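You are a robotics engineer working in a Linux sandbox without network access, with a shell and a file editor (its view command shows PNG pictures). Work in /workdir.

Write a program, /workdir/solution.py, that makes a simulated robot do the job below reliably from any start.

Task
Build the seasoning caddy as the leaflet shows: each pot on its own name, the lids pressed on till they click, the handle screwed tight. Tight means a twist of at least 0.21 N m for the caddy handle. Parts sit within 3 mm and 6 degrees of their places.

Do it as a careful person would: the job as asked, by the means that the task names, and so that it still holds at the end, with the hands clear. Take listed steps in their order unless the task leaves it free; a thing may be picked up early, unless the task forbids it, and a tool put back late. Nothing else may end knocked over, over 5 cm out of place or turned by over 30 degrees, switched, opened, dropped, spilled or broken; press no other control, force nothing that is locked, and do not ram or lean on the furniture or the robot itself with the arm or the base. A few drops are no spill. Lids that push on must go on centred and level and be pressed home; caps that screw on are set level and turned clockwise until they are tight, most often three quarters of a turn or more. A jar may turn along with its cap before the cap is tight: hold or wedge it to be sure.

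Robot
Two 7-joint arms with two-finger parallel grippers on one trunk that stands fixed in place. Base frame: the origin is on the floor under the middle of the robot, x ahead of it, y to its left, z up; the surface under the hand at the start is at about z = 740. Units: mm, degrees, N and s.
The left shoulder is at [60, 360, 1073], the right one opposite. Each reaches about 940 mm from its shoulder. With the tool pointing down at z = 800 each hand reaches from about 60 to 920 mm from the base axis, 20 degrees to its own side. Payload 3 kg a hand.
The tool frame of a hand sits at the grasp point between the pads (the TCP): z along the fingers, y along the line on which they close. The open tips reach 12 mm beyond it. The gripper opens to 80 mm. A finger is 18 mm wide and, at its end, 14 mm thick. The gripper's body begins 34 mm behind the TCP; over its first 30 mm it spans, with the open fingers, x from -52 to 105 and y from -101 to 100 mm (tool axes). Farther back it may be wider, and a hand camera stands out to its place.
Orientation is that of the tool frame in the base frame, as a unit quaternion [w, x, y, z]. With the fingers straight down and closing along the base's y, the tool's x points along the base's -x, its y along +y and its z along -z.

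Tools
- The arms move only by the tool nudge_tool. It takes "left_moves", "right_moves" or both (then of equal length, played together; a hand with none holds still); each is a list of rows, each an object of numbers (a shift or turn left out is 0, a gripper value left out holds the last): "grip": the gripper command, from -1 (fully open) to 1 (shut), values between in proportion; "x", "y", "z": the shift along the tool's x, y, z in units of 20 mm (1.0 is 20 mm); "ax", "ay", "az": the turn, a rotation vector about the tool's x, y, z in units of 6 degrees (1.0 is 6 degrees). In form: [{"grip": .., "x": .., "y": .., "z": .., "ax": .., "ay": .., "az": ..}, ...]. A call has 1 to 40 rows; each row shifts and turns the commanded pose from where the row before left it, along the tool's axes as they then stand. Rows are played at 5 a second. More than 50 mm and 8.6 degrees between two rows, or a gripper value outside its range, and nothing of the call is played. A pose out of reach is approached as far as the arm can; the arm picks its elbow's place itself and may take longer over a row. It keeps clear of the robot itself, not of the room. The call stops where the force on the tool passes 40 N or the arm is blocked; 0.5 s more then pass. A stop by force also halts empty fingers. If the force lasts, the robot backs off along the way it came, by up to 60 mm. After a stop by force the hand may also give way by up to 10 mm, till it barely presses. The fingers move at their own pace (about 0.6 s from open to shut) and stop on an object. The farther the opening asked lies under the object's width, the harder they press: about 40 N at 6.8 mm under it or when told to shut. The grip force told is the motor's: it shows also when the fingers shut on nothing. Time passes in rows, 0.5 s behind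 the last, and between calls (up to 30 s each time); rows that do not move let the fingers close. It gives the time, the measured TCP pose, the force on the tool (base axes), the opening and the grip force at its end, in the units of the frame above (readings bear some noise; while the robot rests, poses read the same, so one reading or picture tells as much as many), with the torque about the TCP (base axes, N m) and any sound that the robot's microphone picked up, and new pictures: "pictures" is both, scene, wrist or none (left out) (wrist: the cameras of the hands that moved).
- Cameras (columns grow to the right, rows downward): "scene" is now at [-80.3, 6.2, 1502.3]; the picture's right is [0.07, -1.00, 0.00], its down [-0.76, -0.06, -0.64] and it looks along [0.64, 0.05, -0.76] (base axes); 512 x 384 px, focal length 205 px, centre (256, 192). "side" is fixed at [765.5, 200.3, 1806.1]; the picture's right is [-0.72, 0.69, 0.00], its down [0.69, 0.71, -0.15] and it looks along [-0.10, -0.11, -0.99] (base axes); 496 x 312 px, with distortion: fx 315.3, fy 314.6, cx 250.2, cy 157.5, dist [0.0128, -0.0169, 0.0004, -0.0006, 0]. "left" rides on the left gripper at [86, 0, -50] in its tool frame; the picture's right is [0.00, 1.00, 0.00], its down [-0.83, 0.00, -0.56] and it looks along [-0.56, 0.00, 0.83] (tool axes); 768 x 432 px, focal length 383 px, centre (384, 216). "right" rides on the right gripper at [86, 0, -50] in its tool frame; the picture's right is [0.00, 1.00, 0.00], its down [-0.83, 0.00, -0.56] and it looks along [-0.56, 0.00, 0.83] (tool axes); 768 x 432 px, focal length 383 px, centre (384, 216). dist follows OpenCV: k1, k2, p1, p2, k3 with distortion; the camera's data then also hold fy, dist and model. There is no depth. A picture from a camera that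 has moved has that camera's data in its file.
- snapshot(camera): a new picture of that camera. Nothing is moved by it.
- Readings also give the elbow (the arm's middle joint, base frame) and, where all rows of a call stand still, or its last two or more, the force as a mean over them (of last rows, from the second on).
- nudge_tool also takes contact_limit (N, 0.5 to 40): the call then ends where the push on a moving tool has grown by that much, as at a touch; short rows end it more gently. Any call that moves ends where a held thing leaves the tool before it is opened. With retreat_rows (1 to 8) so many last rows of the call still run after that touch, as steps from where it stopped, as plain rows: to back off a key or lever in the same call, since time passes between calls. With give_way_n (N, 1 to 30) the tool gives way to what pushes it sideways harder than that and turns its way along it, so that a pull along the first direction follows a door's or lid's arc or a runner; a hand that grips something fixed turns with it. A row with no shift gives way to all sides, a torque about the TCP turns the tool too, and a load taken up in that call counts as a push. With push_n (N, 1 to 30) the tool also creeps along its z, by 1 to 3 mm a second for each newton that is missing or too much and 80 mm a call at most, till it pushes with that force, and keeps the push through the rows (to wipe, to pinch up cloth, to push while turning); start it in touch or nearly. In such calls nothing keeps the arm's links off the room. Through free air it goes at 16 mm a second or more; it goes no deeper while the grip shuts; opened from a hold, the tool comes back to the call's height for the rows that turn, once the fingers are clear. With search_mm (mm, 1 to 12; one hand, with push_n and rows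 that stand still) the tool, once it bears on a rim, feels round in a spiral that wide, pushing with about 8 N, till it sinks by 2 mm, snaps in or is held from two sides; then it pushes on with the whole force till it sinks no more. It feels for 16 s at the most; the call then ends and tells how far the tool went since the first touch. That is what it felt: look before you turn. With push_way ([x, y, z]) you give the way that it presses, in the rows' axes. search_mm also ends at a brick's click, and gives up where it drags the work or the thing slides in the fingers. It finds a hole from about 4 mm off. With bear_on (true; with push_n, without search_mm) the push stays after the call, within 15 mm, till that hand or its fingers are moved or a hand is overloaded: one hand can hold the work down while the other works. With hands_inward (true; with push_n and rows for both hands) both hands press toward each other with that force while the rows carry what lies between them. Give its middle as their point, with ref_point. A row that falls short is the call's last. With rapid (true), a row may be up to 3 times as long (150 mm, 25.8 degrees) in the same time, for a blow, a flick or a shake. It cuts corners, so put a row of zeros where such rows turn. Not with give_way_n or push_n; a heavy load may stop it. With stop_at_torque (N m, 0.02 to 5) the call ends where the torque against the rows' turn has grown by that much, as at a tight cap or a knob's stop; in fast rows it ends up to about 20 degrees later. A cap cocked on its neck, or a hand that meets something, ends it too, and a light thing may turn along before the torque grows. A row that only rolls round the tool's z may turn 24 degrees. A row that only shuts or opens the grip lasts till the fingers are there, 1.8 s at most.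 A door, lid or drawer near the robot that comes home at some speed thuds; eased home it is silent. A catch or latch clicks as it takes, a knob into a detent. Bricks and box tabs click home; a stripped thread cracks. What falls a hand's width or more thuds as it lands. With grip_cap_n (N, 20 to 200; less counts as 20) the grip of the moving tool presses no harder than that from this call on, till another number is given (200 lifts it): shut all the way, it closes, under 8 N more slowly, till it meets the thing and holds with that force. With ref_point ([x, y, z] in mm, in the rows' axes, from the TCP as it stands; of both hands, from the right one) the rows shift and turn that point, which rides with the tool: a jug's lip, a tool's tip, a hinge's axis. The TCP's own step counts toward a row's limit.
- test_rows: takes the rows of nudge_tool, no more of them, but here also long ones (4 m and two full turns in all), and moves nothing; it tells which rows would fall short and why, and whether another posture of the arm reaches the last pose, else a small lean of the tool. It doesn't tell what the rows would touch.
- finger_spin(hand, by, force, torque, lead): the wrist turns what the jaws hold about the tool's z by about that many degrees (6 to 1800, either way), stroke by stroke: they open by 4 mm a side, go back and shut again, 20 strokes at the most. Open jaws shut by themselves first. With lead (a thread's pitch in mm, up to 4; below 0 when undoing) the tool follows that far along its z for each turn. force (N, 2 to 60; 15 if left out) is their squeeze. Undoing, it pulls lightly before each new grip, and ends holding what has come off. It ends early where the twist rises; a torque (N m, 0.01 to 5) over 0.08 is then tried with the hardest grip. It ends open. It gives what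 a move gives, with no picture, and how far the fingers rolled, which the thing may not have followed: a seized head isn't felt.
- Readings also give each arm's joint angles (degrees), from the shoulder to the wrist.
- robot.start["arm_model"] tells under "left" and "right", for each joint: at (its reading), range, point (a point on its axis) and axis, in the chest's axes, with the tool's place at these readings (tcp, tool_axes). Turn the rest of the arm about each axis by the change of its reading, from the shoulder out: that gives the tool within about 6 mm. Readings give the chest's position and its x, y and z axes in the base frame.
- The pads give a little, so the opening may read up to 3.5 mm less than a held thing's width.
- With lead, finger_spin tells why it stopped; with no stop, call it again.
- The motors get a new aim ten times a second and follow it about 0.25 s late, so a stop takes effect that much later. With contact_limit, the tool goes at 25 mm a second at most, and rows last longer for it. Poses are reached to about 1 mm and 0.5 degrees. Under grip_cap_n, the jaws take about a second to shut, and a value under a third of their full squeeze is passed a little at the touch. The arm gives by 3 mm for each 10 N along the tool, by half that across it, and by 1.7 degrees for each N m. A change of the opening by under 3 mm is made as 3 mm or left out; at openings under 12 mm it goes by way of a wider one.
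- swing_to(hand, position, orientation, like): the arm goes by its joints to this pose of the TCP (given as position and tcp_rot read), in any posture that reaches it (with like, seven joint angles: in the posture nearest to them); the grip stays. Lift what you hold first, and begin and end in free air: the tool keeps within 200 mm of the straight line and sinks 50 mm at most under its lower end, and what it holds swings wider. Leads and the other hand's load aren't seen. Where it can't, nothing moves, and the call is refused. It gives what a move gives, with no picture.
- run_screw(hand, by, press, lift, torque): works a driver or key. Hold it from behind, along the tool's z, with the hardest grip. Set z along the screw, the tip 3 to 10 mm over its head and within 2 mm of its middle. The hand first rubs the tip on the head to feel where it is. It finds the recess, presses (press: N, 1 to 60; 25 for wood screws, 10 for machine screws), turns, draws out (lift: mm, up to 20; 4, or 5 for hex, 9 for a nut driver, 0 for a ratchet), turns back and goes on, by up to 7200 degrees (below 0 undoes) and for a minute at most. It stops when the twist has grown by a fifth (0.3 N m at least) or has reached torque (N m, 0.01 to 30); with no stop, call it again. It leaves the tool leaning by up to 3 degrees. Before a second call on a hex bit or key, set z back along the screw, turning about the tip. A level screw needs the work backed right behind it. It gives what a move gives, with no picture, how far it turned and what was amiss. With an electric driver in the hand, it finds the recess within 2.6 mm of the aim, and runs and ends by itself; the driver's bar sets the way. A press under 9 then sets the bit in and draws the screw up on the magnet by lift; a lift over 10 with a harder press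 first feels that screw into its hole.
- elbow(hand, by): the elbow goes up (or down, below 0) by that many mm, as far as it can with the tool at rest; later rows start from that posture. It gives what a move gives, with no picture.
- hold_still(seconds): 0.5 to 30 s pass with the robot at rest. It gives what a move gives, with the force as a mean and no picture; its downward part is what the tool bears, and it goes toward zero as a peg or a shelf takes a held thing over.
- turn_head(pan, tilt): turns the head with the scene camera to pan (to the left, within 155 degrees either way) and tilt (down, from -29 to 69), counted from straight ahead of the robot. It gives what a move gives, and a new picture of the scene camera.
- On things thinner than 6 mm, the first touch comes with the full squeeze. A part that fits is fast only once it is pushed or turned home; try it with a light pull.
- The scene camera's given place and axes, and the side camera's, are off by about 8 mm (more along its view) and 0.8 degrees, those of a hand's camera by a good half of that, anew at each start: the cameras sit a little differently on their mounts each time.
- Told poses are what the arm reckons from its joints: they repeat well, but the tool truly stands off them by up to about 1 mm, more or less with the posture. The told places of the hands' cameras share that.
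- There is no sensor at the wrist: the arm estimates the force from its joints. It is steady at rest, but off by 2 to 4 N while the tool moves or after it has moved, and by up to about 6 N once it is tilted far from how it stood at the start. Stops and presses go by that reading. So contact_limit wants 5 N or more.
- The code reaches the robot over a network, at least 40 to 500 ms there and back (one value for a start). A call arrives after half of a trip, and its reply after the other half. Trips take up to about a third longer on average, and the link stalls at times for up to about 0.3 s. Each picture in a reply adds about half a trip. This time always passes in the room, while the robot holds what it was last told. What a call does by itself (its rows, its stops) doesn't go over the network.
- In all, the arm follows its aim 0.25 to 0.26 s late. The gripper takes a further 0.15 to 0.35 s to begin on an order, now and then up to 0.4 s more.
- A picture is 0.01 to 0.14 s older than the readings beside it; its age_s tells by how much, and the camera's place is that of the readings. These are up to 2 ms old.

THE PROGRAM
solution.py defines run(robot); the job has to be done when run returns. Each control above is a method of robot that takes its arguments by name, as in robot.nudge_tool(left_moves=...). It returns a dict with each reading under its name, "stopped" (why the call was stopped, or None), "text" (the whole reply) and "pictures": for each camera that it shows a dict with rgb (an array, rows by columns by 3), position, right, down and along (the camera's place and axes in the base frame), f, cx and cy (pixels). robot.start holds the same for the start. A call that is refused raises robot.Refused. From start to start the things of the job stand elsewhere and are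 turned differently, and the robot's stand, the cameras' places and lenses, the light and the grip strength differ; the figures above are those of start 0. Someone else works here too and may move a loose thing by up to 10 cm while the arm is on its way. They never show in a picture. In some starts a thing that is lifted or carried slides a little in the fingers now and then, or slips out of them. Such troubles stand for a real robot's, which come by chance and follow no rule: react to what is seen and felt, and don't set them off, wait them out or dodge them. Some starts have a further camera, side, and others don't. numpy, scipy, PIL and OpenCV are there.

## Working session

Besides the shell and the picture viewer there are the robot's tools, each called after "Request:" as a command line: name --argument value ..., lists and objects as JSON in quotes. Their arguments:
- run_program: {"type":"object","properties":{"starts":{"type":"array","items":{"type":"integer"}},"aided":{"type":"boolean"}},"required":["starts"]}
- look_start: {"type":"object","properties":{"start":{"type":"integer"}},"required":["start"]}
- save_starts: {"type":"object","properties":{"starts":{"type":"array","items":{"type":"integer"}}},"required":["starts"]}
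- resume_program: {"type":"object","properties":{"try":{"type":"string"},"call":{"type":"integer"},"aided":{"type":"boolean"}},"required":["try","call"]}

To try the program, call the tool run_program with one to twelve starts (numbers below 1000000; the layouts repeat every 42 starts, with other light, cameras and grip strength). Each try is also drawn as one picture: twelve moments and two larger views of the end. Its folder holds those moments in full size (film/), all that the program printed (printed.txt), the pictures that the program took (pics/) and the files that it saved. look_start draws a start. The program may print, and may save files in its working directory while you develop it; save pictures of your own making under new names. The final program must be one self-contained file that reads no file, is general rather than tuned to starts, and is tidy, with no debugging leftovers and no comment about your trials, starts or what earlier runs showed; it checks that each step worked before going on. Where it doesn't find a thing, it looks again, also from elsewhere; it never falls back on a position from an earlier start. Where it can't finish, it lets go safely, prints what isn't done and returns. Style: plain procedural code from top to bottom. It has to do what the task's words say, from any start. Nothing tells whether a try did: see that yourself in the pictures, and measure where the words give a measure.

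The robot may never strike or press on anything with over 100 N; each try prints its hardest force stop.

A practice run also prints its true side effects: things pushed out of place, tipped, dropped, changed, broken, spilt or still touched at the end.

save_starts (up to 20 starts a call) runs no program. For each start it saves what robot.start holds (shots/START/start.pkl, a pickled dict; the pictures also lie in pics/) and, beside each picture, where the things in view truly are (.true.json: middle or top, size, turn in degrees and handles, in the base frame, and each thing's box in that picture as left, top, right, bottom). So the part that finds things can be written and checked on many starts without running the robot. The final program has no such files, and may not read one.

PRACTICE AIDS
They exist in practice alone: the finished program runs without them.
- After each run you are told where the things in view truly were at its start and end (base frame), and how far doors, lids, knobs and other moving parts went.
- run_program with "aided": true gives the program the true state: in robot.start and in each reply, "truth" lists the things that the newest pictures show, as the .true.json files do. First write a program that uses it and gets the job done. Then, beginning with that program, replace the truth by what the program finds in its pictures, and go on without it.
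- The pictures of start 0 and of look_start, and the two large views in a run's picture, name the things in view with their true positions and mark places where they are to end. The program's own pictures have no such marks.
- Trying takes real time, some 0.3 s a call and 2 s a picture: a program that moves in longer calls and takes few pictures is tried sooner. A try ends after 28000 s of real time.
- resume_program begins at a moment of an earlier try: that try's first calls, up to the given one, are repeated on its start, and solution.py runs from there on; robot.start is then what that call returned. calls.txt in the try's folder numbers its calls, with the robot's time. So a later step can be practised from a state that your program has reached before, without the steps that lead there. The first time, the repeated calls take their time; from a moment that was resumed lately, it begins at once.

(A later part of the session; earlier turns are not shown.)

```bash
cd /workdir; cat dev/p1_vision.py
```

```text
"""Build the seasoning caddy: well plate, four pots, four lids, handle.

Lengths are in mm and angles in degrees. A pose is a 4x4 matrix; the frame of a
part has its origin in the middle of its underside and z along its axis.
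"""
from collections import namedtuple
from itertools import product

import cv2
import numpy as np
from scipy.ndimage import gaussian_filter, map_coordinates
from scipy.optimize import least_squares
from scipy.spatial.transform import Rotation

TABLE = 740.0
SIDE = {"left": 1, "right": -1}
SHOULDER = {"left": np.array([60, 360, 1073]), "right": np.array([60, -360, 1073])}
OTHER = {"left": "right", "right": "left"}
QUARTERS = [(1, 1), (-1, 1), (-1, -1), (1, -1)]
POTS = ["herb pot", "peanut pot", "chilli pot", "sugar pot"]  # in the order of QUARTERS
LIDS = ["lid 1", "lid 2", "lid 3", "lid 4"]
STEPS = [["plate"], POTS, LIDS, ["handle"]]
PARTS = sum(STEPS, [])
WELL_OFFSET, WELL_RADIUS, PIN_OFFSET = 42.0, 27.75, 73.0

# Where the parts belong, in the frame of the base.
SEATS = {"plate": (0, 0, 36), "handle": (0, 0, 39),
         **{name: (i * WELL_OFFSET, j * WELL_OFFSET, z) for names, z in ((POTS, 7), (LIDS, 70))
            for name, (i, j) in zip(names, QUARTERS)}}

# Log colour ratios (red/green, green/blue), counted from those of the table.
COLOURS = {"table": (0, 0), "grey": (-0.61, -0.12), "green": (-0.95, 0.56),
           "yellow": (-0.37, 0.6), "red": (0.35, 0.07), "wood": (-0.17, 0.28)}
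FILLING = dict(zip(POTS, ["green", "yellow", "red", "grey"]))

# Rounded boxes: x, y, bottom, top, half length, half width, corner radius.
SOLIDS = {
    "base": [(0, 0, 0, 4.5, 84, 84, 10), (0, 0, 0, 36, 7.5, 7.5, 7.5), (0, 0, 0, 52, 3, 3, 3)]
    + [(i * PIN_OFFSET, j * PIN_OFFSET, 0, 43, 5.3, 5.3, 5.3) for i, j in QUARTERS],
    "plate": [(0, 0, 0, 3, 84, 84, 10)],
    "pot": [(0, 0, 0, 70, 27, 27, 27)],
    "lid": [(0, 0, 0, 12, 27, 27, 27), (0, 0, 0, 28, 7.5, 7.5, 7.5)],
    "handle": [(0, 0, 0, 2, 12, 12, 12), (0, 0, 0, 115, 5, 5, 5), (0, 0, 92, 112, 16, 16, 16)],
    "leaflet": [(150, 0, -200, 300, 150, 214, 0)],
    "wall": [(0, 0, 0, 2000, 2000, 100, 0)],
    "palm": [(0, 0, -110, -34, 22, 102, 8), (-37, 0, -110, -58, 15, 35, 4),
             (85, 0, -85, -36, 20, 48, 6), (45, 0, -95, -55, 25, 25, 4),
             (0, 0, -260, -110, 58, 58, 58)],
}

# Where a part can be gripped, how wide it is there, and the opening to come in with. A part that
# is hard to reach is taken short, by the finger tips, and the plate aside, by its nearer wells.
# A part that lies with no room at its sides is taken endwise.
Grip = namedtuple("Grip", "height width opening short aside endwise", defaults=[0, 0, False])
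GRIPS = {"plate": [Grip(3, 64.5, 80), Grip(3, 29.7, 50, aside=WELL_OFFSET)],
         "pot": [Grip(58, 54, 78), Grip(58, 54, 78, short=9)],
         "lid": [Grip(25, 15, 38), Grip(22, 15, 38, short=8)],
         "handle": [Grip(103, 31, 48)],
         "lying pot": [Grip(58, 54, 78), Grip(35, 70, 80, short=18, endwise=True)],
         "lying handle": [Grip(103, 31, 48), Grip(60, 10, 30), Grip(36, 10, 30),
                          Grip(102, 28, 46, short=18, endwise=True)]}

# A part in the hand: its pose in the tool frame, its width there, the hand's spin on it.
Held = namedtuple("Held", "name pose width spin")

# A place of the hand on a part, and a planned carry. Spins turn the hand about the part's axis,
# the pitch leans it on the part.
Place = namedtuple("Place", "cost spin yaw lean")
Way = namedtuple("Way", "cost hand grip pitch pick_spin target drop_spin")

# An arm's joint angles, the distance from its shoulder to its wrist, and its elbow's place.
Posture = namedtuple("Posture", "joints reach elbow")

arms = {}  # per hand: commanded pose, camera correction, what it holds, grasps that failed
things = {}  # pose of each thing that has been found
done = set()  # names of the parts that are in their places
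fast = set()  # names of the lids that have clicked, and of the handle once it is tight
seen = {}  # the latest survey
link = {}  # the robot, its latest readings and the clicks it has heard


# ---------------------------------------------------------------- geometry

def pose(position=(0, 0, 0), yaw=0.0, pitch=0.0, roll=0.0):
    """Pose turned by yaw about z; a positive pitch tips its z axis back from its x axis."""
    result = np.eye(4)
    result[:3, :3] = Rotation.from_euler("ZYX", [yaw, -pitch, roll], degrees=True).as_matrix()
    result[:3, 3] = position
    return result


def tool_pose(position, yaw=0.0, pitch=0.0, roll=0.0):
    """Fingers down, camera behind them as seen along yaw; pitch leans the fingers ahead."""
    return pose(position, yaw, pitch, roll) @ np.diag([-1.0, 1, -1, 1])


def small_step(values):
    """Pose made of a shift and a rotation vector."""
    result = np.eye(4)
    result[:3, :3] = Rotation.from_rotvec(values[3:], degrees=True).as_matrix()
    result[:3, 3] = values[:3]
    return result


def step_between(first, second):
    """Shift and rotation vector from one pose to another, along the axes of the first."""
    step = np.linalg.inv(first) @ second
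    return np.r_[step[:3, 3], Rotation.from_matrix(step[:3, :3]).as_rotvec(degrees=True)]


def shifted(frame, x=0.0, y=0.0, z=0.0):
    return pose((x, y, z)) @ frame


def transform(frame, points):
    return points @ frame[:3, :3].T + frame[:3, 3]


def unit(vectors):
    return vectors / (np.linalg.norm(vectors, axis=-1, keepdims=True) + 1e-9)


def dot(first, second):
    return (first * second).sum(-1)


def angle(x, y):
    return np.degrees(np.arctan2(y, x))


def heading(vector):
    return angle(vector[..., 0], vector[..., 1])


def tilt(frame):
    return np.degrees(np.arccos(np.clip(frame[..., 2, 2], -1, 1)))


def lean(tool_frame):
    return 180 - tilt(tool_frame)


def lying(frame):
    return 50 < tilt(frame) < 130


def kind(name):
    return next(key for key in SOLIDS if key in name)


def shape(name, frame):
    return "lying " + kind(name) if lying(frame) and kind(name) in ("pot", "handle") else kind(name)


def finger_solids(gap):
    return [(0, side * (gap / 2 + thick / 2), bottom, top, half, thick / 2, 2)
            for side in (1, -1)
            for bottom, top, half, thick in ((0, 12, 9, 16), (-12, 0, 10, 22), (-34, -12, 11, 28))]


def solid_distance(points, solids):
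    """Signed distance from points to the nearest of some rounded boxes."""
    nearest = np.full(points.shape[:-1], np.inf)
    for x, y, bottom, top, length, width, radius in solids:
        dx = abs(points[..., 0] - x) - length + radius
        dy = abs(points[..., 1] - y) - width + radius
        flat = np.hypot(dx.clip(0), dy.clip(0)) + np.maximum(dx, dy).clip(None, 0) - radius
        dz = abs(points[..., 2] - (top + bottom) / 2) - (top - bottom) / 2
        gap = np.hypot(flat.clip(0), dz.clip(0)) + np.maximum(flat, dz).clip(None, 0)
        nearest = np.minimum(nearest, gap)
    return nearest


def distance(points, scene):
    """Signed distance from points to the nearest of some things, given as {name: pose}."""
    nearest = np.full(points.shape[:-1], np.inf)
    for name, frame in scene.items():
        local = transform(np.linalg.inv(frame), points)
        gap = solid_distance(local, SOLIDS[kind(name)])
        if name == "plate":
            from_well = np.linalg.norm(abs(local[..., :2]) - WELL_OFFSET, axis=-1)
            gap = np.maximum(gap, WELL_RADIUS - from_well)
        nearest = np.minimum(nearest, gap)
    return nearest


def skin(solids):
    """Points on the surface of some rounded boxes."""
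    points = []
    for solid in solids:
        x, y, bottom, top, length, width, radius = solid
        spans = (-length, length), (-width, width), (bottom, top)
        axes = [np.linspace(low, high, int((high - low) / 13) + 2) for low, high in spans]
        grid = np.stack(np.meshgrid(*axes), -1).reshape(-1, 3)
        inner = np.array([length, width]) - radius
        core = grid[:, :2].clip(-inner, inner)
        beyond = grid[:, :2] - core
        reach = np.linalg.norm(beyond, axis=1, keepdims=True).clip(None, radius)
        grid[:, :2] = core + unit(beyond) * reach + (x, y)
        points.append(grid[solid_distance(grid, [solid]) > -1])
    return np.vstack(points)


# ---------------------------------------------------------------- pictures

def make_view(hand, picture, tool, gap):
    """A hand camera's picture with its pose, colour classes and edge channels."""
    rgb = picture["rgb"].astype(np.float32)
    soft = cv2.GaussianBlur(rgb, (0, 0), 0.8) + 4
    chroma = np.log(soft[..., :2] / soft[..., 1:])
    reddish = chroma[..., 0] > 0.42
    table = arms[hand].setdefault("table colour", np.median(chroma[reddish], axis=0))
    likeness = {name: np.exp(-((chroma - table - centre) ** 2).sum(2) / 0.034)
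                for name, centre in COLOURS.items()}
    total = sum(likeness.values()) + 0.02
    colours = {name: value / total for name, value in likeness.items()}
    level = np.median(soft[..., 0][reddish]) if reddish.any() else 128.0
    colours["black"] = colours["grey"] * (4 - 4.5 * soft[..., 0] / level).clip(0, 1)
    steel = rgb[..., 2] - rgb[..., 0] * np.exp(-table.sum())
    wood = rgb[..., 1] - rgb[..., 2] * np.exp(table[1] + 0.3)
    camera = np.eye(4)
    axes = np.column_stack([picture["right"], picture["down"], picture["along"]])
    camera[:3, :3] = Rotation.from_matrix(axes).as_matrix()
    camera[:3, 3] = picture["position"]
    channels = np.array([steel, 2 * wood], np.float32) * 100 / level
    lines = cv2.morphologyEx(channels[0], cv2.MORPH_TOPHAT, np.ones((7, 7)))
    colours["line"] = np.tanh(lines / 20)
    slopes = np.array([gaussian_filter(channels, (0, 1, 1), order) for order in ((0, 0, 1), (0, 1, 0))])
    colours["edge"] = np.tanh((np.hypot(*slopes[:, 0]) / 3) ** 2)
    down, right = np.meshgrid(*[np.linspace(0, 1, size) for size in rgb.shape[:2]], indexing="ij")
    return {"hand": hand, "tool": tool, "gap": gap, "told": camera, "f": picture["f"],
            "centre": np.array([picture["cx"], picture["cy"]]) - 0.5,
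            "size": np.array(rgb.shape[1::-1]), "slopes": slopes,
            "colours": {name: np.uint8(255 * share) for name, share in colours.items()},
            "past fingers": np.uint8(255 * ((down < 0.75) | (abs(right - 0.5) < 0.13)))}


def camera_pose(view):
    return view["told"] @ arms[view["hand"]]["correction"]


def project(view, points):
    local = transform(np.linalg.inv(camera_pose(view)), points)
    return view["f"] * local[..., :2] / local[..., 2:].clip(1) + view["centre"]


# ---------------------------------------------------------------- measuring by edges

STEEL, WOOD, DARK = range(3)  # what an edge is bright in on the part's side


def ring(radius, z, centre=(0, 0), sense=1, tube=0.0, end=0, channel=STEEL):
    """Edge samples: point, tangent (material on its left), tube radius, end, channel."""
    angles = np.linspace(0, 2 * np.pi, int(np.clip(2.5 * radius, 10, 64)), endpoint=False)
    return [(centre[0] + radius * np.cos(a), centre[1] + radius * np.sin(a), z,
             -sense * np.sin(a), sense * np.cos(a), 0, tube, end, channel) for a in angles]


def square(half, z):
    return [(half * i - t * j, half * j + t * i, z, -j, i, 0, 0, 0, 0)
            for i, j in ((1, 0), (0, 1), (-1, 0), (0, -1)) for t in np.linspace(-62, 62, 32)]


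def shaft(radius, bottom, top, channel=STEEL):
    return [(0, 0, z, 0, 0, sense, radius, 0, channel)
            for sense in (1, -1) for z in np.arange(bottom, top, 2.0)]


def rounded_end(radius, z, tube, end, channel=STEEL):
    return [row for sense in (1, -1)
            for row in ring(radius - tube, z - end * tube, (0, 0), sense, tube, end, channel)]


def holes(radius, z, offset, quarters=QUARTERS):
    return [row for i, j in quarters for row in ring(radius, z, (i * offset, j * offset), -1)]


RIM = ring(25.6, 68.9, tube=1.5) + ring(25.6, 68.9, sense=-1, tube=1.5)
KNOB = shaft(15.8, 94, 111, WOOD) + rounded_end(15.8, 116, 5, 1, WOOD)
LID_KNOB = shaft(7.5, 15, 26, DARK) + rounded_end(7.5, 28, 1.5, 1, DARK) + rounded_end(7.5, 13, 0, -1, DARK)
EDGES = {
    "base": holes(26.2, 7, WELL_OFFSET, QUARTERS[:3]) + square(83.3, 7),
    "plate": holes(WELL_RADIUS, 3, WELL_OFFSET) + holes(3.3, 3, PIN_OFFSET) + square(84, 3),
    "pot": RIM,
    "lid": ring(26.65, 9.4),
    "handle": ring(12, 2) + KNOB + rounded_end(15.8, 91.5, 2, -1, WOOD),
    "lying handle": shaft(4.2, 22, 84) + KNOB + rounded_end(12, 0, 1.5, -1),
    "lying pot": RIM,
}


def outline(name, frame, view, scene):
    """The part's edges that this view shows: points, outward directions (part frame), channels."""
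    on_caddy = name in LIDS and frame[2, 3] > TABLE + 30 and view["gap"] > 20
    edges = np.array(EDGES[shape(name, frame)] + 2 * LID_KNOB * int(on_caddy), float)
    eye = camera_pose(view)[:3, 3]
    rays = transform(np.linalg.inv(frame), eye) - edges[:, :3]
    outward = unit(np.cross(edges[:, 3:6], rays))
    points = edges[:, :3] + outward * edges[:, 6:7]
    on_hull = ((outward[:, :2] * edges[:, :2]).sum(1) > 0) & (outward[:, 2] * edges[:, 7] > 0)
    pixels = project(view, transform(frame, points))
    keep = ((edges[:, 7] == 0) | on_hull) & ((pixels > 6) & (pixels < view["size"] - 7)).all(1)
    if name in POTS:
        keep &= points @ frame[2, :3] > 0  # of a lying pot's rim, only the upper half is clear
    points, outward, channels = points[keep], outward[keep], edges[keep, 8].astype(int)
    start = transform(frame, points + 1.5 * outward)
    sight = start[:, None] + np.linspace(0.015, 0.9, 90)[:, None] * (eye - start)[:, None]
    blockers = {other: place for other, place in scene.items()
                if other != name and kind(other) not in ("wall", "leaflet")}
    if kind(name) in ("base", "handle"):
        blockers[name] = frame
    in_tool = transform(np.linalg.inv(view["tool"]), sight)
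    free = np.minimum(distance(sight, blockers),
                      solid_distance(in_tool, finger_solids(view["gap"]))).min(1) > 0
    return points[free], outward[free], channels[free]


def edge_strength(slopes, channels, pixels, normals):
    """How steeply the picture falls along the normals at pixels of shape (edges, places, 2)."""
    where = [np.broadcast_to(channels[:, None] == WOOD, pixels.shape[:2]), pixels[..., 1], pixels[..., 0]]
    downhill = normals * np.where(channels == DARK, 1, -1)[:, None]
    return sum(map_coordinates(slope, where, order=1) * downhill[:, axis, None]
               for axis, slope in enumerate(slopes))


def match_edges(name, frame, view, scene, window, search):
    """Pair outline points with edges of the picture, after a shift of up to search mm."""
    points, outward, channels = outline(name, frame, view, scene)
    pixels = project(view, transform(frame, points))
    across = project(view, transform(frame, points + outward)) - pixels
    normals = unit(across)
    if search and len(points):
        steps = np.linspace(-search, search, 31) * np.median(np.linalg.norm(across, axis=1))
        shifts = np.stack(np.meshgrid(steps, steps), -1).reshape(-1, 2)
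        blurred = gaussian_filter(view["slopes"], (0, 0, 2, 2))
        votes = edge_strength(blurred, channels, pixels[:, None] + shifts, normals)
        pixels = pixels + shifts[np.tanh(votes / 2).sum(0).argmax()]
    offsets = np.arange(-window, window + 0.1, 0.25)
    probes = pixels[:, None] + offsets[:, None] * normals[:, None]
    strength = edge_strength(view["slopes"], channels, probes, normals).clip(0)
    peak = (strength * np.exp(-(offsets / window) ** 2)).argmax(1)
    hump = strength ** 4 * (abs(offsets - offsets[peak, None]) < 1.6)
    found = pixels + normals * (hump @ offsets / (hump.sum(1) + 1e-9))[:, None]
    return points, found, normals, np.tanh(strength[np.arange(len(peak)), peak] / 3)


def measure(name, guess, views, scene, spread, search=8.0):
    """Fit a part's outline to views. spread: how far its shifts and turns may be off.

    Gives the pose and the share of the visible outline that lies on edges of the pictures.
    """
    pivot = pose((0, 0, 0 if name == "base" else GRIPS[kind(name)][0].height))

    def placed(trial):
        return guess @ pivot @ small_step(trial) @ np.linalg.inv(pivot)

    def misses(trial):
        frame = placed(trial)
        return np.concatenate([((project(view, transform(frame, points)) - found) * normals).sum(1)
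                               for view, (points, found, normals, _) in zip(views, matches)])

    def residuals(trial):
        softened = np.arcsinh(misses(trial) * 8 / window)
        return np.r_[weight * softened * np.sqrt(40 / len(weight)), trial / spread]

    values = np.zeros(6)
    for window, shift in ((8, search), (5, 0), (3, 0), (3, 0)):
        matches = [match_edges(name, placed(values), view, scene, window, shift) for view in views]
        weight = np.concatenate([match[3] for match in matches])
        if len(weight) < 20:
            return guess, 0.0
        values = least_squares(residuals, values, method="lm", max_nfev=150).x
    return placed(values), np.mean((abs(misses(values)) < 1.5) & (weight > 0.4))
```

```bash
cd /workdir/dev; cat t17.py; echo ------; cat t23.py; echo -----; cat hooks.py; grep -n "lid" ../runs/043_start161/trace.txt | grep -v "^.*find_" | head -70
```

```text
exec(open('vt.py').read())
import os
def surveys(run):
    D=load(run); V=D['views']; out=[]; i=0
    while i+8<=len(V):
        if all(abs(V[j]['tool'][2,3]-1075)<4 and not V[j]['held'] for j in range(i,i+8)) and V[i]['hand']==V[i+3]['hand']!=V[i+4]['hand']==V[i+7]['hand']:
            out.append(i); i+=8
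        else: i+=1
    return D,out
def truths(D,i):
    T={}
    for j in range(i,i+8):
        for t in D['views'][j]['truth'] or []: T[t['name']]=t
    return T
if __name__=='__main__':
  for run in sorted(os.listdir('../runs')):
    if os.path.exists(f'../runs/{run}/dbg.pkl'):
        D,S=surveys(run); print(run,S,end=' | ')
------
exec(open('t17.py').read().split("if __name__")[0])
for run,i in (('042_start161',52),('042_start157',54),('037_start63',96)):
    reset(); D=load(run); use(D,range(i,i+8)); d=D['views'][min(i+8,len(D['views'])-1)]; things.update(d['things']); done.update(d['done'])
    if 'handle' not in things: things['handle']=find_lying_handle(others('plate'))[1]
    H=things['handle']; print('axis',H[:3,2],H[:3,3],'leaflet',things['leaflet'][:3,3],things['base'][:3,3])
    print(*[(h[0],g.height,p,[round(x.cost) for x in pl]) for h,g,p,pl in picks('handle',LYING,things)])
    t=time.time(); W_=ways_to_pass_on('handle',np.inf); print(time.time()-t,[(round(w.cost),w.hand,w.grip.height,w.pitch) for w in W_[:3]])
-----


# ================================================================ debugging hooks
import pickle as _pk, time as _tm, traceback as _tb
np.set_printoptions(precision=1, suppress=True, linewidth=220)
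_LOG = []; _depth = [0]; _T = {}
_OUT = []
def _p(*a): _OUT.append(' '.join(map(str, [f"{link['readings'].get('time_s', 0):6.0f}", ' ' * _depth[0], *a])))
def _p0(*a): print(f"{link['readings'].get('time_s', 0):6.0f}", ' ' * _depth[0], *a)
def _fmt(a):
    if isinstance(a, np.ndarray) and a.shape == (4, 4): return f"<{a[:3,3]} y{heading(a[:2,0]):.1f} t{tilt(a):.1f}>"
    if isinstance(a, (tuple, list)): return '(' + ' '.join(_fmt(x) for x in a[:7]) + ')'
    if isinstance(a, dict): return '{}'
    if isinstance(a, (float, np.floating)): return f'{a:.2f}'
    return str(a)
def _wrap(n, enter=True):
    f = globals()[n]
    def g(*a, **k):
        if enter: _p('>', n, *map(_fmt, a))
        _depth[0] += 1
        try: r = f(*a, **k)
        finally: _depth[0] -= 1
        _p('<', n, *([] if enter else map(_fmt, a[:1])), '=', _fmt(r)); return r
    globals()[n] = g
for _n in 'survey fit_part pick insert set_down press_home screw_tight pass_on'.split():
    if _n in globals(): _wrap(_n)
for _n in 'calibrate lower tick_off locate feel_twist feel_top swing find_base find_plate find_fallen_plate find_standing_pot find_in_seat find_lid find_lying_handle find_standing_handle find_leaflet find_caddy find_lying_pot'.split():
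    if _n in globals(): _wrap(_n, False)
def _truth(name, near):
    k = {'plate': 'well plate'}.get(name, 'lid' if 'lid' in name else name.split()[0])
    c = [t for t in _T.get('now') or [] if k in t['name']]
    return min(c, key=lambda t: np.linalg.norm(np.array(t['centre']) - near)) if c else None
_measure = measure
def measure(name, guess, views, scene, spread, *a, **k):
    T, q = _measure(name, guess, views, scene, spread, *a, **k)
    c = transform(T, np.array([0, 0, {'base': 26, 'plate': 1.5, 'pot': 35, 'lid': 14, 'handle': 58.5}[kind(name)]]))
    t = _truth(name, c); h = views[0]['hand']; held = arms[h]['held'] and arms[h]['held'][0] == name
    _p('measure', 'HELD' if held else '', name, f"#{views[0]['id']} q{q:.2f} step", step_between(guess, T), 'at', c, f'tilt {tilt(T):.1f}',
       *(['truth-est', t['centre'] - c, 'tilt', t['tilt']] if t else []))
    _LOG.append(dict(type='measure', name=name, guess=guess, views=[v['id'] for v in views], scene=dict(scene), spread=spread, args=a, kw=k, T=T, q=q, held=bool(held), truth=t, corr=arms[h]['correction']))
    return T, q
_VIEWS = []
def look(hand):
    r = link['robot'].snapshot(camera=hand); p = r['pictures'][hand]; _T['now'] = r.get('truth')
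    v = make_view(hand, p, tool(hand), reading(hand, 'finger_gap')); v['id'] = len(_VIEWS)
    _VIEWS.append(dict(hand=hand, picture={k: (cv2.imencode('.jpg', x, [1, 97, cv2.IMWRITE_JPEG_SAMPLING_FACTOR, cv2.IMWRITE_JPEG_SAMPLING_FACTOR_444])[1] if k == 'rgb' else x) for k, x in p.items()}, tool=v['tool'], gap=v['gap'], truth=r.get('truth'), table=arms[hand]['table colour'], things=dict(things), done=set(done), held=arms[hand]['held'] and tuple(arms[hand]['held']), corr=arms[hand]['correction']))
    if arms[hand]['held']:
        n, H, *_ = arms[hand]['held']; c = transform(v['tool'] @ H, np.array([0, 0, {'plate': 1.5, 'pot': 35, 'lid': 14, 'handle': 58.5}[kind(n)]])); t = _truth(n, c)
        if t: _p('inhand truth-model (tool axes)', v['tool'][:3, :3].T @ (t['centre'] - c), 'tilt', t['tilt'])
    return v
_command = command; _N = [0]
def command(control, **a):
    r = _command(control, **a); h = 'left' if 'left_moves' in a else 'right'
    rows = a.get(h + '_moves', [{}])
    h = a.get('hand', h)
    if 'right wall' in things:
        gap = r['right_elbow'][1] - things['right wall'][1, 3] - 100
        if gap < _T.get('elbow', 1e9): _T['elbow'] = gap
        if gap < 150 and h == 'right': _p('ELBOW', round(gap), control, r['right_elbow'], r['right_position'], r['right_joint angles'])
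    if r['stopped']: r2 = r['stopped']; r2 = 'touch' if 'changed by as much' in r2 else r2
    if r['stopped'] and r2 != 'touch' and 'torque' not in r2: _T.setdefault('odd', []).append(f"{r['time_s']:.0f} " + (f"slip {arms[h]['held'] and arms[h]['held'][0]} {np.round(r[h + '_position'])}" if 'left the tool' in r2 else r2[15:90]))
    extra = {k: v for k, v in r.items() if not k.startswith(('stops so', 'hardest', 'left_', 'right_', 'time', 'chest', 'head ', 'left joints', 'right joints', 'text', 'pictures', 'truth', 'stopped'))}
    if 'heard' in r and 'thud' in str(r['heard']): _T.setdefault('odd', []).append(f"{r['time_s']:.0f} thud")
    if r['stopped'] or extra or 'grip' in rows[0] or len(a) > 1 or abs(r[h + '_contact_force'][2]) > 6:
        _p('  .', h[0], len(rows), rows[0].get('grip', ''), {k: v for k, v in a.items() if 'moves' not in k and k not in ('position', 'orientation', 'like')} or '', np.array(r[h + '_position']), 'F', r[h + '_contact_force'], 'M', r[h + '_moment'][2], 'gap', r[h + '_finger_gap'], r[h + '_finger_force'], (r['stopped'] and r2 or '')[:110], extra or '')
    return r
def _note(n):
    f = globals()[n]
    def g(*a):
        r = f(*a); _T.setdefault('tw', []).append(f'{n[5:]} {r:.2f}'); return r
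    globals()[n] = g
_note('feel_twist'); _note('feel_top')
_run = run
def run(robot):
    t = _tm.process_time()
    try: _run(robot)
    except Exception: print(_tb.format_exc())
    open('trace.txt', 'w').write('\n'.join(_OUT) + '\n')
    _pk.dump(dict(log=_LOG, views=_VIEWS), open('dbg.pkl', 'wb'))
    print('cpu', round(_tm.process_time() - t), 'views', len(_VIEWS), 'time', link['readings']['time_s'], 'done', len(done), 'elbow', round(_T.get('elbow', 0)), 'surveys', seen.get('count'), *_T.get('odd', [])[:5], *_T.get('tw', []))
50:    72  measure  lid 1 #0 q1.00 step [ 1.1 -0.3 -0.4 -0.  -0.  -0. ] at [533.6  39.7 753.6] tilt 0.0 truth-est [-0.6 -0.7  0.4] tilt 0
52:    72  measure  lid 2 #0 q0.98 step [ 1.7 -0.5 -0.4 -0.  -0.  -0. ] at [ 806.7 -383.   753.6] tilt 0.0 truth-est [ 0.3 -1.   0.4] tilt 0
54:    72  measure  lid 3 #0 q0.99 step [ 1.8 -0.4 -0.5 -0.  -0.  -0. ] at [661.8 192.1 753.5] tilt 0.0 truth-est [-0.8 -1.1  0.5] tilt 0
56:    72  measure  lid 4 #0 q0.94 step [ 0.6 -1.  -0.3 -0.  -0.  -0. ] at [ 878.1 -206.   753.7] tilt 0.0 truth-est [ 0.9 -0.   0.3] tilt 0
221:   328  > fit_part lid 1
222:   328   < tick_off lid 1 = False
223:   328   > pick lid 1 (9.74 right (25 15 38 0 0 False) 0 -1.76 <[738.   -7.9 810. ] y-87.9 t0.0> 115.39)
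227:   339     measure  lid 1 #36 q1.00 step [ 0.6 -0.5 -0.2 -0.  -0.  -0. ] at [ 807.2 -383.5  753.5] tilt 0.0 truth-est [-0.2 -0.5  0.5] tilt 0
233:   353    measure HELD lid 1 #37 q0.91 step [-0.1 -0.1 -1.   0.   0.1 -0. ] at [ 806.2 -384.2  777.2] tilt 0.2 truth-est [0.8 0.2 0.8] tilt 0
234:   353    measure HELD lid 1 #37 q0.91 step [-0.1 -0.1  3.   0.   0.1 -0. ] at [ 806.2 -384.2  777.1] tilt 0.2 truth-est [0.8 0.2 0.9] tilt 0
235:   353    measure HELD lid 1 #37 q0.91 step [-0.1 -0.1  6.9  0.   0.1 -0. ] at [ 806.2 -384.2  777.1] tilt 0.2 truth-est [0.8 0.2 0.9] tilt 0
236:   353    measure HELD lid 1 #37 q0.37 step [ 3.8  0.2  2.8  0.  -0.  -0. ] at [ 810.1 -383.9  768.9] tilt 0.1 truth-est [-3.1 -0.1  9.1] tilt 0
238:   353   > insert right lid 1 115.39
240:   362    measure HELD lid 1 #38 q0.81 step [ 0.9  0.5  0.3  0.   0.1 -0. ] at [738.3  -7.3 884. ] tilt 0.3 truth-est [-0.3 -0.7  1. ] tilt 0
241:   362    measure HELD lid 1 #38 q0.81 step [ 1.   0.4  4.1  0.   0.1 -0. ] at [738.3  -7.3 883.9] tilt 0.3 truth-est [-0.3 -0.7  1.1] tilt 0
242:   362    measure HELD lid 1 #38 q0.16 step [-3.2  3.4 -2.2 -0.   0.  -0. ] at [733.3  -6.6 873.6] tilt 0.2 truth-est [ 4.7 -1.4 11.4] tilt 0
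243:   362    measure HELD lid 1 #38 q0.20 step [-2.4  3.7  1.   0.   0.  -0. ] at [733.8  -5.9 872.8] tilt 0.2 truth-est [ 4.2 -2.1 12.2] tilt 0
261:   389   measure  lid 1 #39 q0.80 step [-1.   1.2 -0.9  0.3  0.1  0. ] at [739.9  -6.5 823.1] tilt 0.3 truth-est [ 0.1 -0.5  0.9] tilt 0
262:   389   < tick_off lid 1 = True
264:   389  > fit_part lid 2
265:   389   < tick_off lid 2 = False
266:   389   > pick lid 2 (14.09 left (25 15 38 0 0 False) 0 314.41 <[735.5  76.4 810. ] y-87.8 t0.0> 65.02)
272:   405     measure  lid 2 #40 q1.00 step [ 0.2 -0.6  0.3 -0.  -0.   0. ] at [661.5 191.5 753.9] tilt 0.0 truth-est [-0.5 -0.5  0.1] tilt 0
278:   419    measure HELD lid 2 #41 q0.84 step [-0.9  1.  -0.1  0.  -0.   0. ] at [661.4 192.4 778.4] tilt 0.1 truth-est [-0.4 -0.4  0.6] tilt 0
279:   419    measure HELD lid 2 #41 q0.84 step [-0.9  1.   3.8  0.  -0.   0. ] at [661.5 192.3 778.3] tilt 0.1 truth-est [-0.5 -0.3  0.7] tilt 0
280:   419    measure HELD lid 2 #41 q0.84 step [-0.8  1.   7.8  0.  -0.   0. ] at [661.5 192.3 778.2] tilt 0.1 truth-est [-0.5 -0.3  0.8] tilt 0
281:   419    measure HELD lid 2 #41 q0.86 step [-0.7  1.  11.6  0.  -0.   0. ] at [661.6 192.2 778. ] tilt 0.1 truth-est [-0.6 -0.2  1. ] tilt 0
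283:   419   > insert left lid 2 65.02
285:   424    measure HELD lid 2 #42 q0.79 step [ 1.2 -0.1 -0.6 -0.  -0.   0. ] at [736.4  76.6 884.8] tilt 0.3 truth-est [-1.4  0.4  1.2] tilt 0
286:   424    measure HELD lid 2 #42 q0.79 step [ 1.3 -0.2  3.2 -0.  -0.   0. ] at [736.5  76.5 884.6] tilt 0.3 truth-est [-1.5  0.5  1.4] tilt 0
287:   424    measure HELD lid 2 #42 q0.30 step [-2.2 -0.8  4.2  0.  -0.1 -0. ] at [733.   77.3 881.5] tilt 0.4 truth-est [ 2.  -0.3  4.5] tilt 0
288:   424    measure HELD lid 2 #42 q0.23 step [ 2.9 -2.9 -0.1  0.   0.   0. ] at [736.9  73.3 873.2] tilt 0.3 truth-est [-1.9  3.7 12.8] tilt 0
306:   453   measure  lid 2 #43 q0.81 step [-0.1  1.5 -1.   0.2 -0.   0. ] at [737.8  76.9 823. ] tilt 0.2 truth-est [-1.8  0.1  1. ] tilt 0
307:   453   < tick_off lid 2 = True
309:   453  > fit_part lid 4
310:   453   < tick_off lid 4 = False
311:   453   > pick lid 4 (13.66 right (25 15 38 0 0 False) 0 40.17 <[655.6 -10.5 810. ] y-87.8 t0.0> 118.18)
317:   468     measure  lid 4 #44 q1.00 step [-0.9  0.1 -0.2  0.   0.   0. ] at [532.8  39.2 753.4] tilt 0.0 truth-est [ 0.2 -0.2  0.6] tilt 0
323:   481    measure HELD lid 4 #45 q0.84 step [-0.6  0.3 -0.9  0.   0.1 -0. ] at [532.   39.7 778.1] tilt 0.3 truth-est [-0.   0.3 -0.1] tilt 0
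324:   481    measure HELD lid 4 #45 q0.84 step [-0.5  0.3  3.1  0.   0.1 -0. ] at [532.1  39.7 778. ] tilt 0.3 truth-est [-0.1  0.3 -0. ] tilt 0
325:   481    measure HELD lid 4 #45 q0.84 step [-0.5  0.3  7.   0.   0.  -0. ] at [532.1  39.8 778. ] tilt 0.3 truth-est [-0.1  0.2  0. ] tilt 0
326:   481    measure HELD lid 4 #45 q0.36 step [ 4.2  0.9  1.7  0.  -0.  -0. ] at [535.3  43.2 768.7] tilt 0.4 truth-est [-3.3 -3.2  9.3] tilt 0
328:   481   > insert right lid 4 118.18
330:   486    measure HELD lid 4 #46 q0.83 step [-0.1 -0.3 -0.4  0.   0.  -0. ] at [655.5 -10.9 883.6] tilt 0.3 truth-est [ 0.5 -0.1  0.4] tilt 0
331:   486    measure HELD lid 4 #46 q0.83 step [-0.  -0.3  3.5  0.   0.  -0. ] at [655.5 -10.9 883.5] tilt 0.3 truth-est [ 0.5 -0.1  0.5] tilt 0
332:   486    measure HELD lid 4 #46 q0.27 step [-0.2  3.4  1.2 -0.   0.   0. ] at [653.5  -7.7 877.1] tilt 0.3 truth-est [ 2.5 -3.3  6.9] tilt 0
333:   486    measure HELD lid 4 #46 q0.27 step [ 0.9  3.9  3.8  0.  -0.   0. ] at [654.3  -6.8 875.7] tilt 0.3 truth-est [ 1.7 -4.2  8.3] tilt 0
350:   513   measure  lid 4 #47 q0.73 step [-1.5  1.8 -1.6  0.2 -0.1  0. ] at [656.7  -9.5 822.4] tilt 0.3 truth-est [-0.7 -0.5  1.6] tilt 0
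351:   513   < tick_off lid 4 = True
353:   513  > fit_part lid 3
354:   513   < tick_off lid 3 = False
355:   513   > pick lid 3 (93.60 right (25 15 38 0 0 False) 20 25.66 <[651.9  72.9 810. ] y-87.9 t0.0> 424.12)
359:   521     measure  lid 3 #48 q0.92 step [ 0.6 -0.4  0.   0.  -0.  -0. ] at [ 878.8 -206.1  753.7] tilt 0.0 truth-est [0.2 0.1 0.3] tilt 0
388:   564   measure  lid 3 #49 q0.79 step [ 1.1  0.6 -0.4  0.  -0.   0. ] at [ 953.6 -189.4  753.6] tilt 0.0 truth-est [ 0.4 -0.6  0.4] tilt 0
393:   564  > fit_part lid 3
394:   564   < tick_off lid 3 = False
395:   564   > pass_on lid 3 ()
419:   606   measure  lid 3 #57 q0.81 step [ 0.7  0.5 -0.2 -0.  -0.  -0. ] at [ 953.2 -189.5  753.8] tilt 0.0 truth-est [ 0.8 -0.5  0.2] tilt 0
424:   606  > fit_part lid 3
425:   606   < tick_off lid 3 = False
426:   606   > pass_on lid 3 ()
450:   649   measure  lid 3 #65 q0.83 step [ 1.4  3.4 -0.4 -0.  -0.  -0. ] at [ 953.9 -189.1  753.6] tilt 0.0 truth-est [ 0.1 -0.9  0.4] tilt 0
455:   649  > fit_part lid 3
456:   649   < tick_off lid 3 = False
457:   649   > pass_on lid 3 ()
481:   691   measure  lid 3 #73 q0.79 step [ 1.2  0.8 -0.4  0.  -0.   0. ] at [ 953.7 -189.2  753.6] tilt 0.0 truth-est [ 0.3 -0.8  0.4] tilt 0
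486:   691  > fit_part lid 3
487:   691   < tick_off lid 3 = False
488:   691   > pass_on lid 3 ()
512:   732   measure  lid 3 #81 q0.82 step [ 0.8  0.7 -0.2 -0.  -0.  -0. ] at [ 953.3 -189.3  753.8] tilt 0.0 truth-est [ 0.7 -0.7  0.2] tilt 0
```

```bash
cd /workdir; cat dev/p2_find.py; ls runs/043_start161 runs/043_start161/film | head -50
```

```text
# ---------------------------------------------------------------- finding things

CELL = 2.5
MAP = np.stack(np.meshgrid(np.arange(240, 1100, CELL), np.arange(-800, 800, CELL), indexing="ij"), -1)


def layer(colour, z):
    """Map of how much a colour shows at a height over the table, as a mean over the survey."""
    if (colour, z) not in seen["layers"]:
        cells = np.array([[0, CELL, MAP[0, 0, 0]], [CELL, 0, MAP[0, 0, 1]], [0, 0, TABLE + z], [0, 0, 1]])
        sums = np.zeros((2, *MAP.shape[:2]), np.float32)
        for view in seen["views"]:
            lens = np.c_[np.eye(3, 2) * view["f"], np.r_[view["centre"], 1], np.zeros(3)]
            to_pixels = lens @ np.linalg.inv(camera_pose(view)) @ cells
            sums += [cv2.warpPerspective(picture & view["past fingers"], to_pixels, MAP.shape[1::-1],
                                         flags=cv2.INTER_LINEAR | cv2.WARP_INVERSE_MAP)
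                     for picture in (view["colours"][colour], 255)]
        seen["layers"][colour, z] = sums[0] / (sums[1] + 1)
    return seen["layers"][colour, z]


def patch(inner, outer, x=0.0, y=0.0):
    grid = np.stack(np.meshgrid(*[np.arange(-outer, outer + 0.1, 1.25)] * 2), -1).reshape(-1, 2)
    radius = np.linalg.norm(grid, axis=1)
    return grid[(radius >= inner) & (radius <= outer)] + (x, y)


def strip(x_from, x_to, y_from, y_to):
    grid = np.meshgrid(np.arange(x_from, x_to + 0.1, 1.25), np.arange(y_from, y_to + 0.1, 1.25))
    return np.stack(grid, -1).reshape(-1, 2)


def clear_of(taken, room):
    """Mask of the map's cells on the table that keep some room from things."""
    on_table = cv2.blur(layer("table", 3) + layer("red", 3), (121, 121)) > 0.25
    free = distance(np.dstack([MAP, np.full(MAP.shape[:2], TABLE + 3)]), taken) > room
    return on_table & free & (MAP[..., 0] < 1040)


def around(frame, radius):
    return np.linalg.norm(MAP - frame[:2, 3], axis=2) < radius


def best_match(pattern, yaws, allowed=True):
    """Score and place of a pattern of (colour, height, points, share expected there).

    A share below zero asks for any other colour.
    """
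    best = (-1.0, None)
    for yaw in yaws:
        parts = []
        for colour, z, points, share in pattern:
            cells = np.rint(points @ pose(yaw=yaw)[:2, :2].T / CELL).astype(int)
            half = abs(cells).max()
            kernel = np.zeros((2 * half + 1,) * 2, np.float32)
            np.add.at(kernel, tuple((cells + half).T), 1 / len(cells))
            mean = cv2.filter2D(layer(colour, z), -1, kernel, borderType=cv2.BORDER_CONSTANT)
            parts.append(np.minimum(mean / share if share > 0 else (1 - mean) / -share, 1.15))
        score = (np.min(parts, axis=0) + np.mean(parts, axis=0)) / 2 * allowed
        cell = np.unravel_index(score.argmax(), score.shape)
        if score[cell] > best[0]:
            best = (score[cell], pose((*MAP[cell], TABLE), yaw))
    return best


def sheet():
    points = strip(-81, 81, -81, 81)
    return points[np.linalg.norm(abs(points) - WELL_OFFSET, axis=1) > 30]


def mark(name, x=0.0, y=0.0, z=0.0):
    """The piece of a pattern by which an upright part shows from above."""
    colour, height, points = {"plate": ("grey", 3, sheet()), "lid": ("black", 22, patch(0, 5)),
                              "pot": (FILLING.get(name), 53, patch(0, 13)),
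                              "handle": ("wood", 104, patch(0, 12))}[kind(name)]
    return colour, round(z) + height, points + (x, y), 0.9


def find_base():
    discs = [(FILLING[pot], 7, patch(17, 25, i * WELL_OFFSET, j * WELL_OFFSET), 0.8)
             for pot, (i, j) in zip(POTS, QUARTERS)]
    cross = np.vstack([strip(-80, 80, -12, 12), strip(-12, 12, -80, 80)])
    return best_match(discs + [("grey", 7, cross, 1)], range(0, 360, 6))


def find_plate(taken):
    wells = np.vstack([patch(0, 26, i * WELL_OFFSET, j * WELL_OFFSET) for i, j in QUARTERS])
    border = strip(-94, 94, -94, 94)
    border = border[abs(border).max(1) > 87]
    matches = []
    for z in (3, 12, 17):
        score, frame = best_match([("grey", z, sheet(), 1), ("grey", z, wells, -1),
                                   ("grey", z, border, -1)], range(0, 90, 5), clear_of(taken, 40))
        matches.append((score, shifted(frame, z=z - 3)))
    return max(matches, key=lambda match: match[0])


def find_fallen_plate(taken, base):
    """Some matches, the best first, for a plate that rests on anything, level or aslant: its
    middle hole between four bare ribs."""
    ribs = np.vstack([strip(-60, 60, -6, 6), strip(-6, 6, -60, 60)])
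    ribs = ribs[np.linalg.norm(ribs, axis=1) > 11]
    rims = np.vstack([patch(24, 31, i * WELL_OFFSET, j * WELL_OFFSET) for i, j in QUARTERS])
    room, off_base, matches = clear_of(taken, 50), ~around(base, 20), []
    for z in range(5, 80, 5):
        score, frame = best_match([("edge", z, patch(0, 4), 0.8), ("edge", z, ribs, -0.9),
                                   ("edge", z, patch(9, 20), -0.9), ("edge", z, rims, 0.35),
                                   ("grey", z, ribs, 1)], range(0, 90, 6), room & (off_base | (z > 30)))
        matches.append((score, shifted(frame, z=z - 3)))
    best = sorted(matches, key=lambda match: -match[0])[:5]
    return best + [(score, frame @ pose(yaw=yaw, pitch=25) @ pose(yaw=-yaw))
                   for score, frame in best if frame[2, 3] > TABLE + 25 for yaw in range(0, 360, 60)]


def find_standing_pot(name, taken):
    """Some matches, the best first, for the bright ring of a pot's rim around its filling."""
    pattern = [("line", 69, patch(24.5, 26.5), 0.5), ("line", 69, patch(12, 20), -0.8),
               ("line", 69, patch(31, 35), -0.8), mark(name)]
    room, matches = clear_of(taken, 15), []
    for _ in range(3):
        matches.append(best_match(pattern, [0], room))
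        room &= ~around(matches[-1][1], 25)
    return matches


def find_lying_pot(name, taken):
    """Some matches, the best first, for the bright arc of a pot's rim and the body behind it.
    The red filling is too like the table, so there the arc of the pot's bottom has to do."""
    def arc(x, offsets):
        return np.array([[x, side * y] for y in offsets for side in (1, -1)])

    rim = [("line", 52, arc(0, (1, 4, 7, 10)), 0.65), ("line", 47, arc(0, (13, 15, 17, 19)), 0.6),
           ("line", 39, arc(0, (21, 23, 24)), 0.45), ("line", 52, strip(6, 10, -10, 10), -0.95)]
    body = [(FILLING[name], 42, strip(-62, -42, -14, 14), 0.5),
            ("table", 24, strip(-62, -20, 10, 22), -1), ("table", 24, strip(-62, -20, -22, -10), -1)]
    if FILLING[name] == "red":
        body = [("line", 52, arc(-68, (1, 4, 7, 10)), 0.25)]
    rim_room, body_room, matches = clear_of(taken, 0), clear_of(taken, 8), []
    for yaw in range(0, 360, 18):
        from_middle = np.rint(pose(yaw=yaw)[:2, 0] * 40 / CELL).astype(int)
        matches.append(best_match(rim + body, (yaw - 6, yaw, yaw + 6),
                                  rim_room & np.roll(body_room, from_middle, (0, 1))))
    return [(score, frame @ pose((-69, 0, 27), pitch=-90))
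            for score, frame in sorted(matches, key=lambda match: -match[0])[:4]]


def find_lid(taken):
    return best_match([("grey", 9, patch(12, 25), 1), ("grey", 9, patch(30, 35), -1),
                       mark("lid")], [0], clear_of(taken, 15))


def find_lying_handle(taken):
    beside = np.vstack([strip(-80, -20, 10, 15), strip(-80, -20, -15, -10)])
    score, frame = best_match([("wood", 16, strip(-13, 13, -13, 13), 0.85),
                               ("grey", 16, strip(-95, -18, -3, 3), 0.8), ("grey", 16, beside, -1),
                               ("wood", 16, patch(25, 30), -0.9)],
                              range(0, 360, 5), clear_of(taken, 0))
    return score, frame @ pose((-102, 0, 12), pitch=-87.7)


def find_leaflet():
    sides = np.vstack([strip(-2, 6, 217, 225), strip(-2, 6, -225, -217)])
    score, frame = best_match([("grey", 3, strip(4, 16, -200, 200), 1), ("grey", 3, sides, -1),
                               ("grey", 3, strip(-14, -4, -200, 200), -1)], range(-12, 13, 2))
    return score, frame @ pose(pitch=-27)


def find_walls():
    """Whatever lies beyond the table's left and right edges counts as a wall."""
    on_table = (layer("table", 3) + layer("red", 3))[(MAP[:, 0, 0] > 520) & (MAP[:, 0, 0] < 850)]
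    across = MAP[0, on_table.mean(0) > 0.6, 1]
    if len(across):
        things["left wall"] = pose((0, across.max() + 100, 0))
        things["right wall"] = pose((0, across.min() - 100, 0))


def find_standing_handle(taken):
    return best_match([("wood", 110, patch(0, 14), 0.7), ("wood", 98, patch(0, 14), 0.8),
                       ("wood", 104, patch(30, 36), -0.9), ("grey", 3, patch(8, 11), 0.5)],
                      [0], clear_of(taken, 10))


def find_caddy(former):
    """The base with the plate and whatever else is in place, near where it was."""
    pattern = [mark("plate", z=36)]
    for pot, lid in zip(POTS, LIDS):
        top = lid if lid in done else pot
        discs = (FILLING[pot], 7, patch(0, 25, *SEATS[pot][:2]), 0.3)
        pattern.append(mark(top, *SEATS[top]) if top in done else discs)
    return best_match(pattern, heading(former[:2, 0]) + np.arange(-40, 41, 4), around(former, 130))


def find_in_seat(name, place):
    """A part in, or loosely on, a seat of the caddy."""
    z = place[2, 3] - TABLE
    score, frame = best_match([mark(name, z=z)], [heading(place[:2, 0])],
                              around(place, 35 if name in LIDS else 3))
    return score, shifted(frame, z=z)
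runs/043_start161:
calls.txt
dbg.pkl
film
film.png
pics
printed.txt
solution.py
trace.txt

runs/043_start161/film:
00_0s.png
01_39s.png
02_63s.png
03_114s.png
04_166s.png
05_210s.png
06_292s.png
07_365s.png
08_501s.png
09_706s.png
10_788s.png
11_896s.png
```

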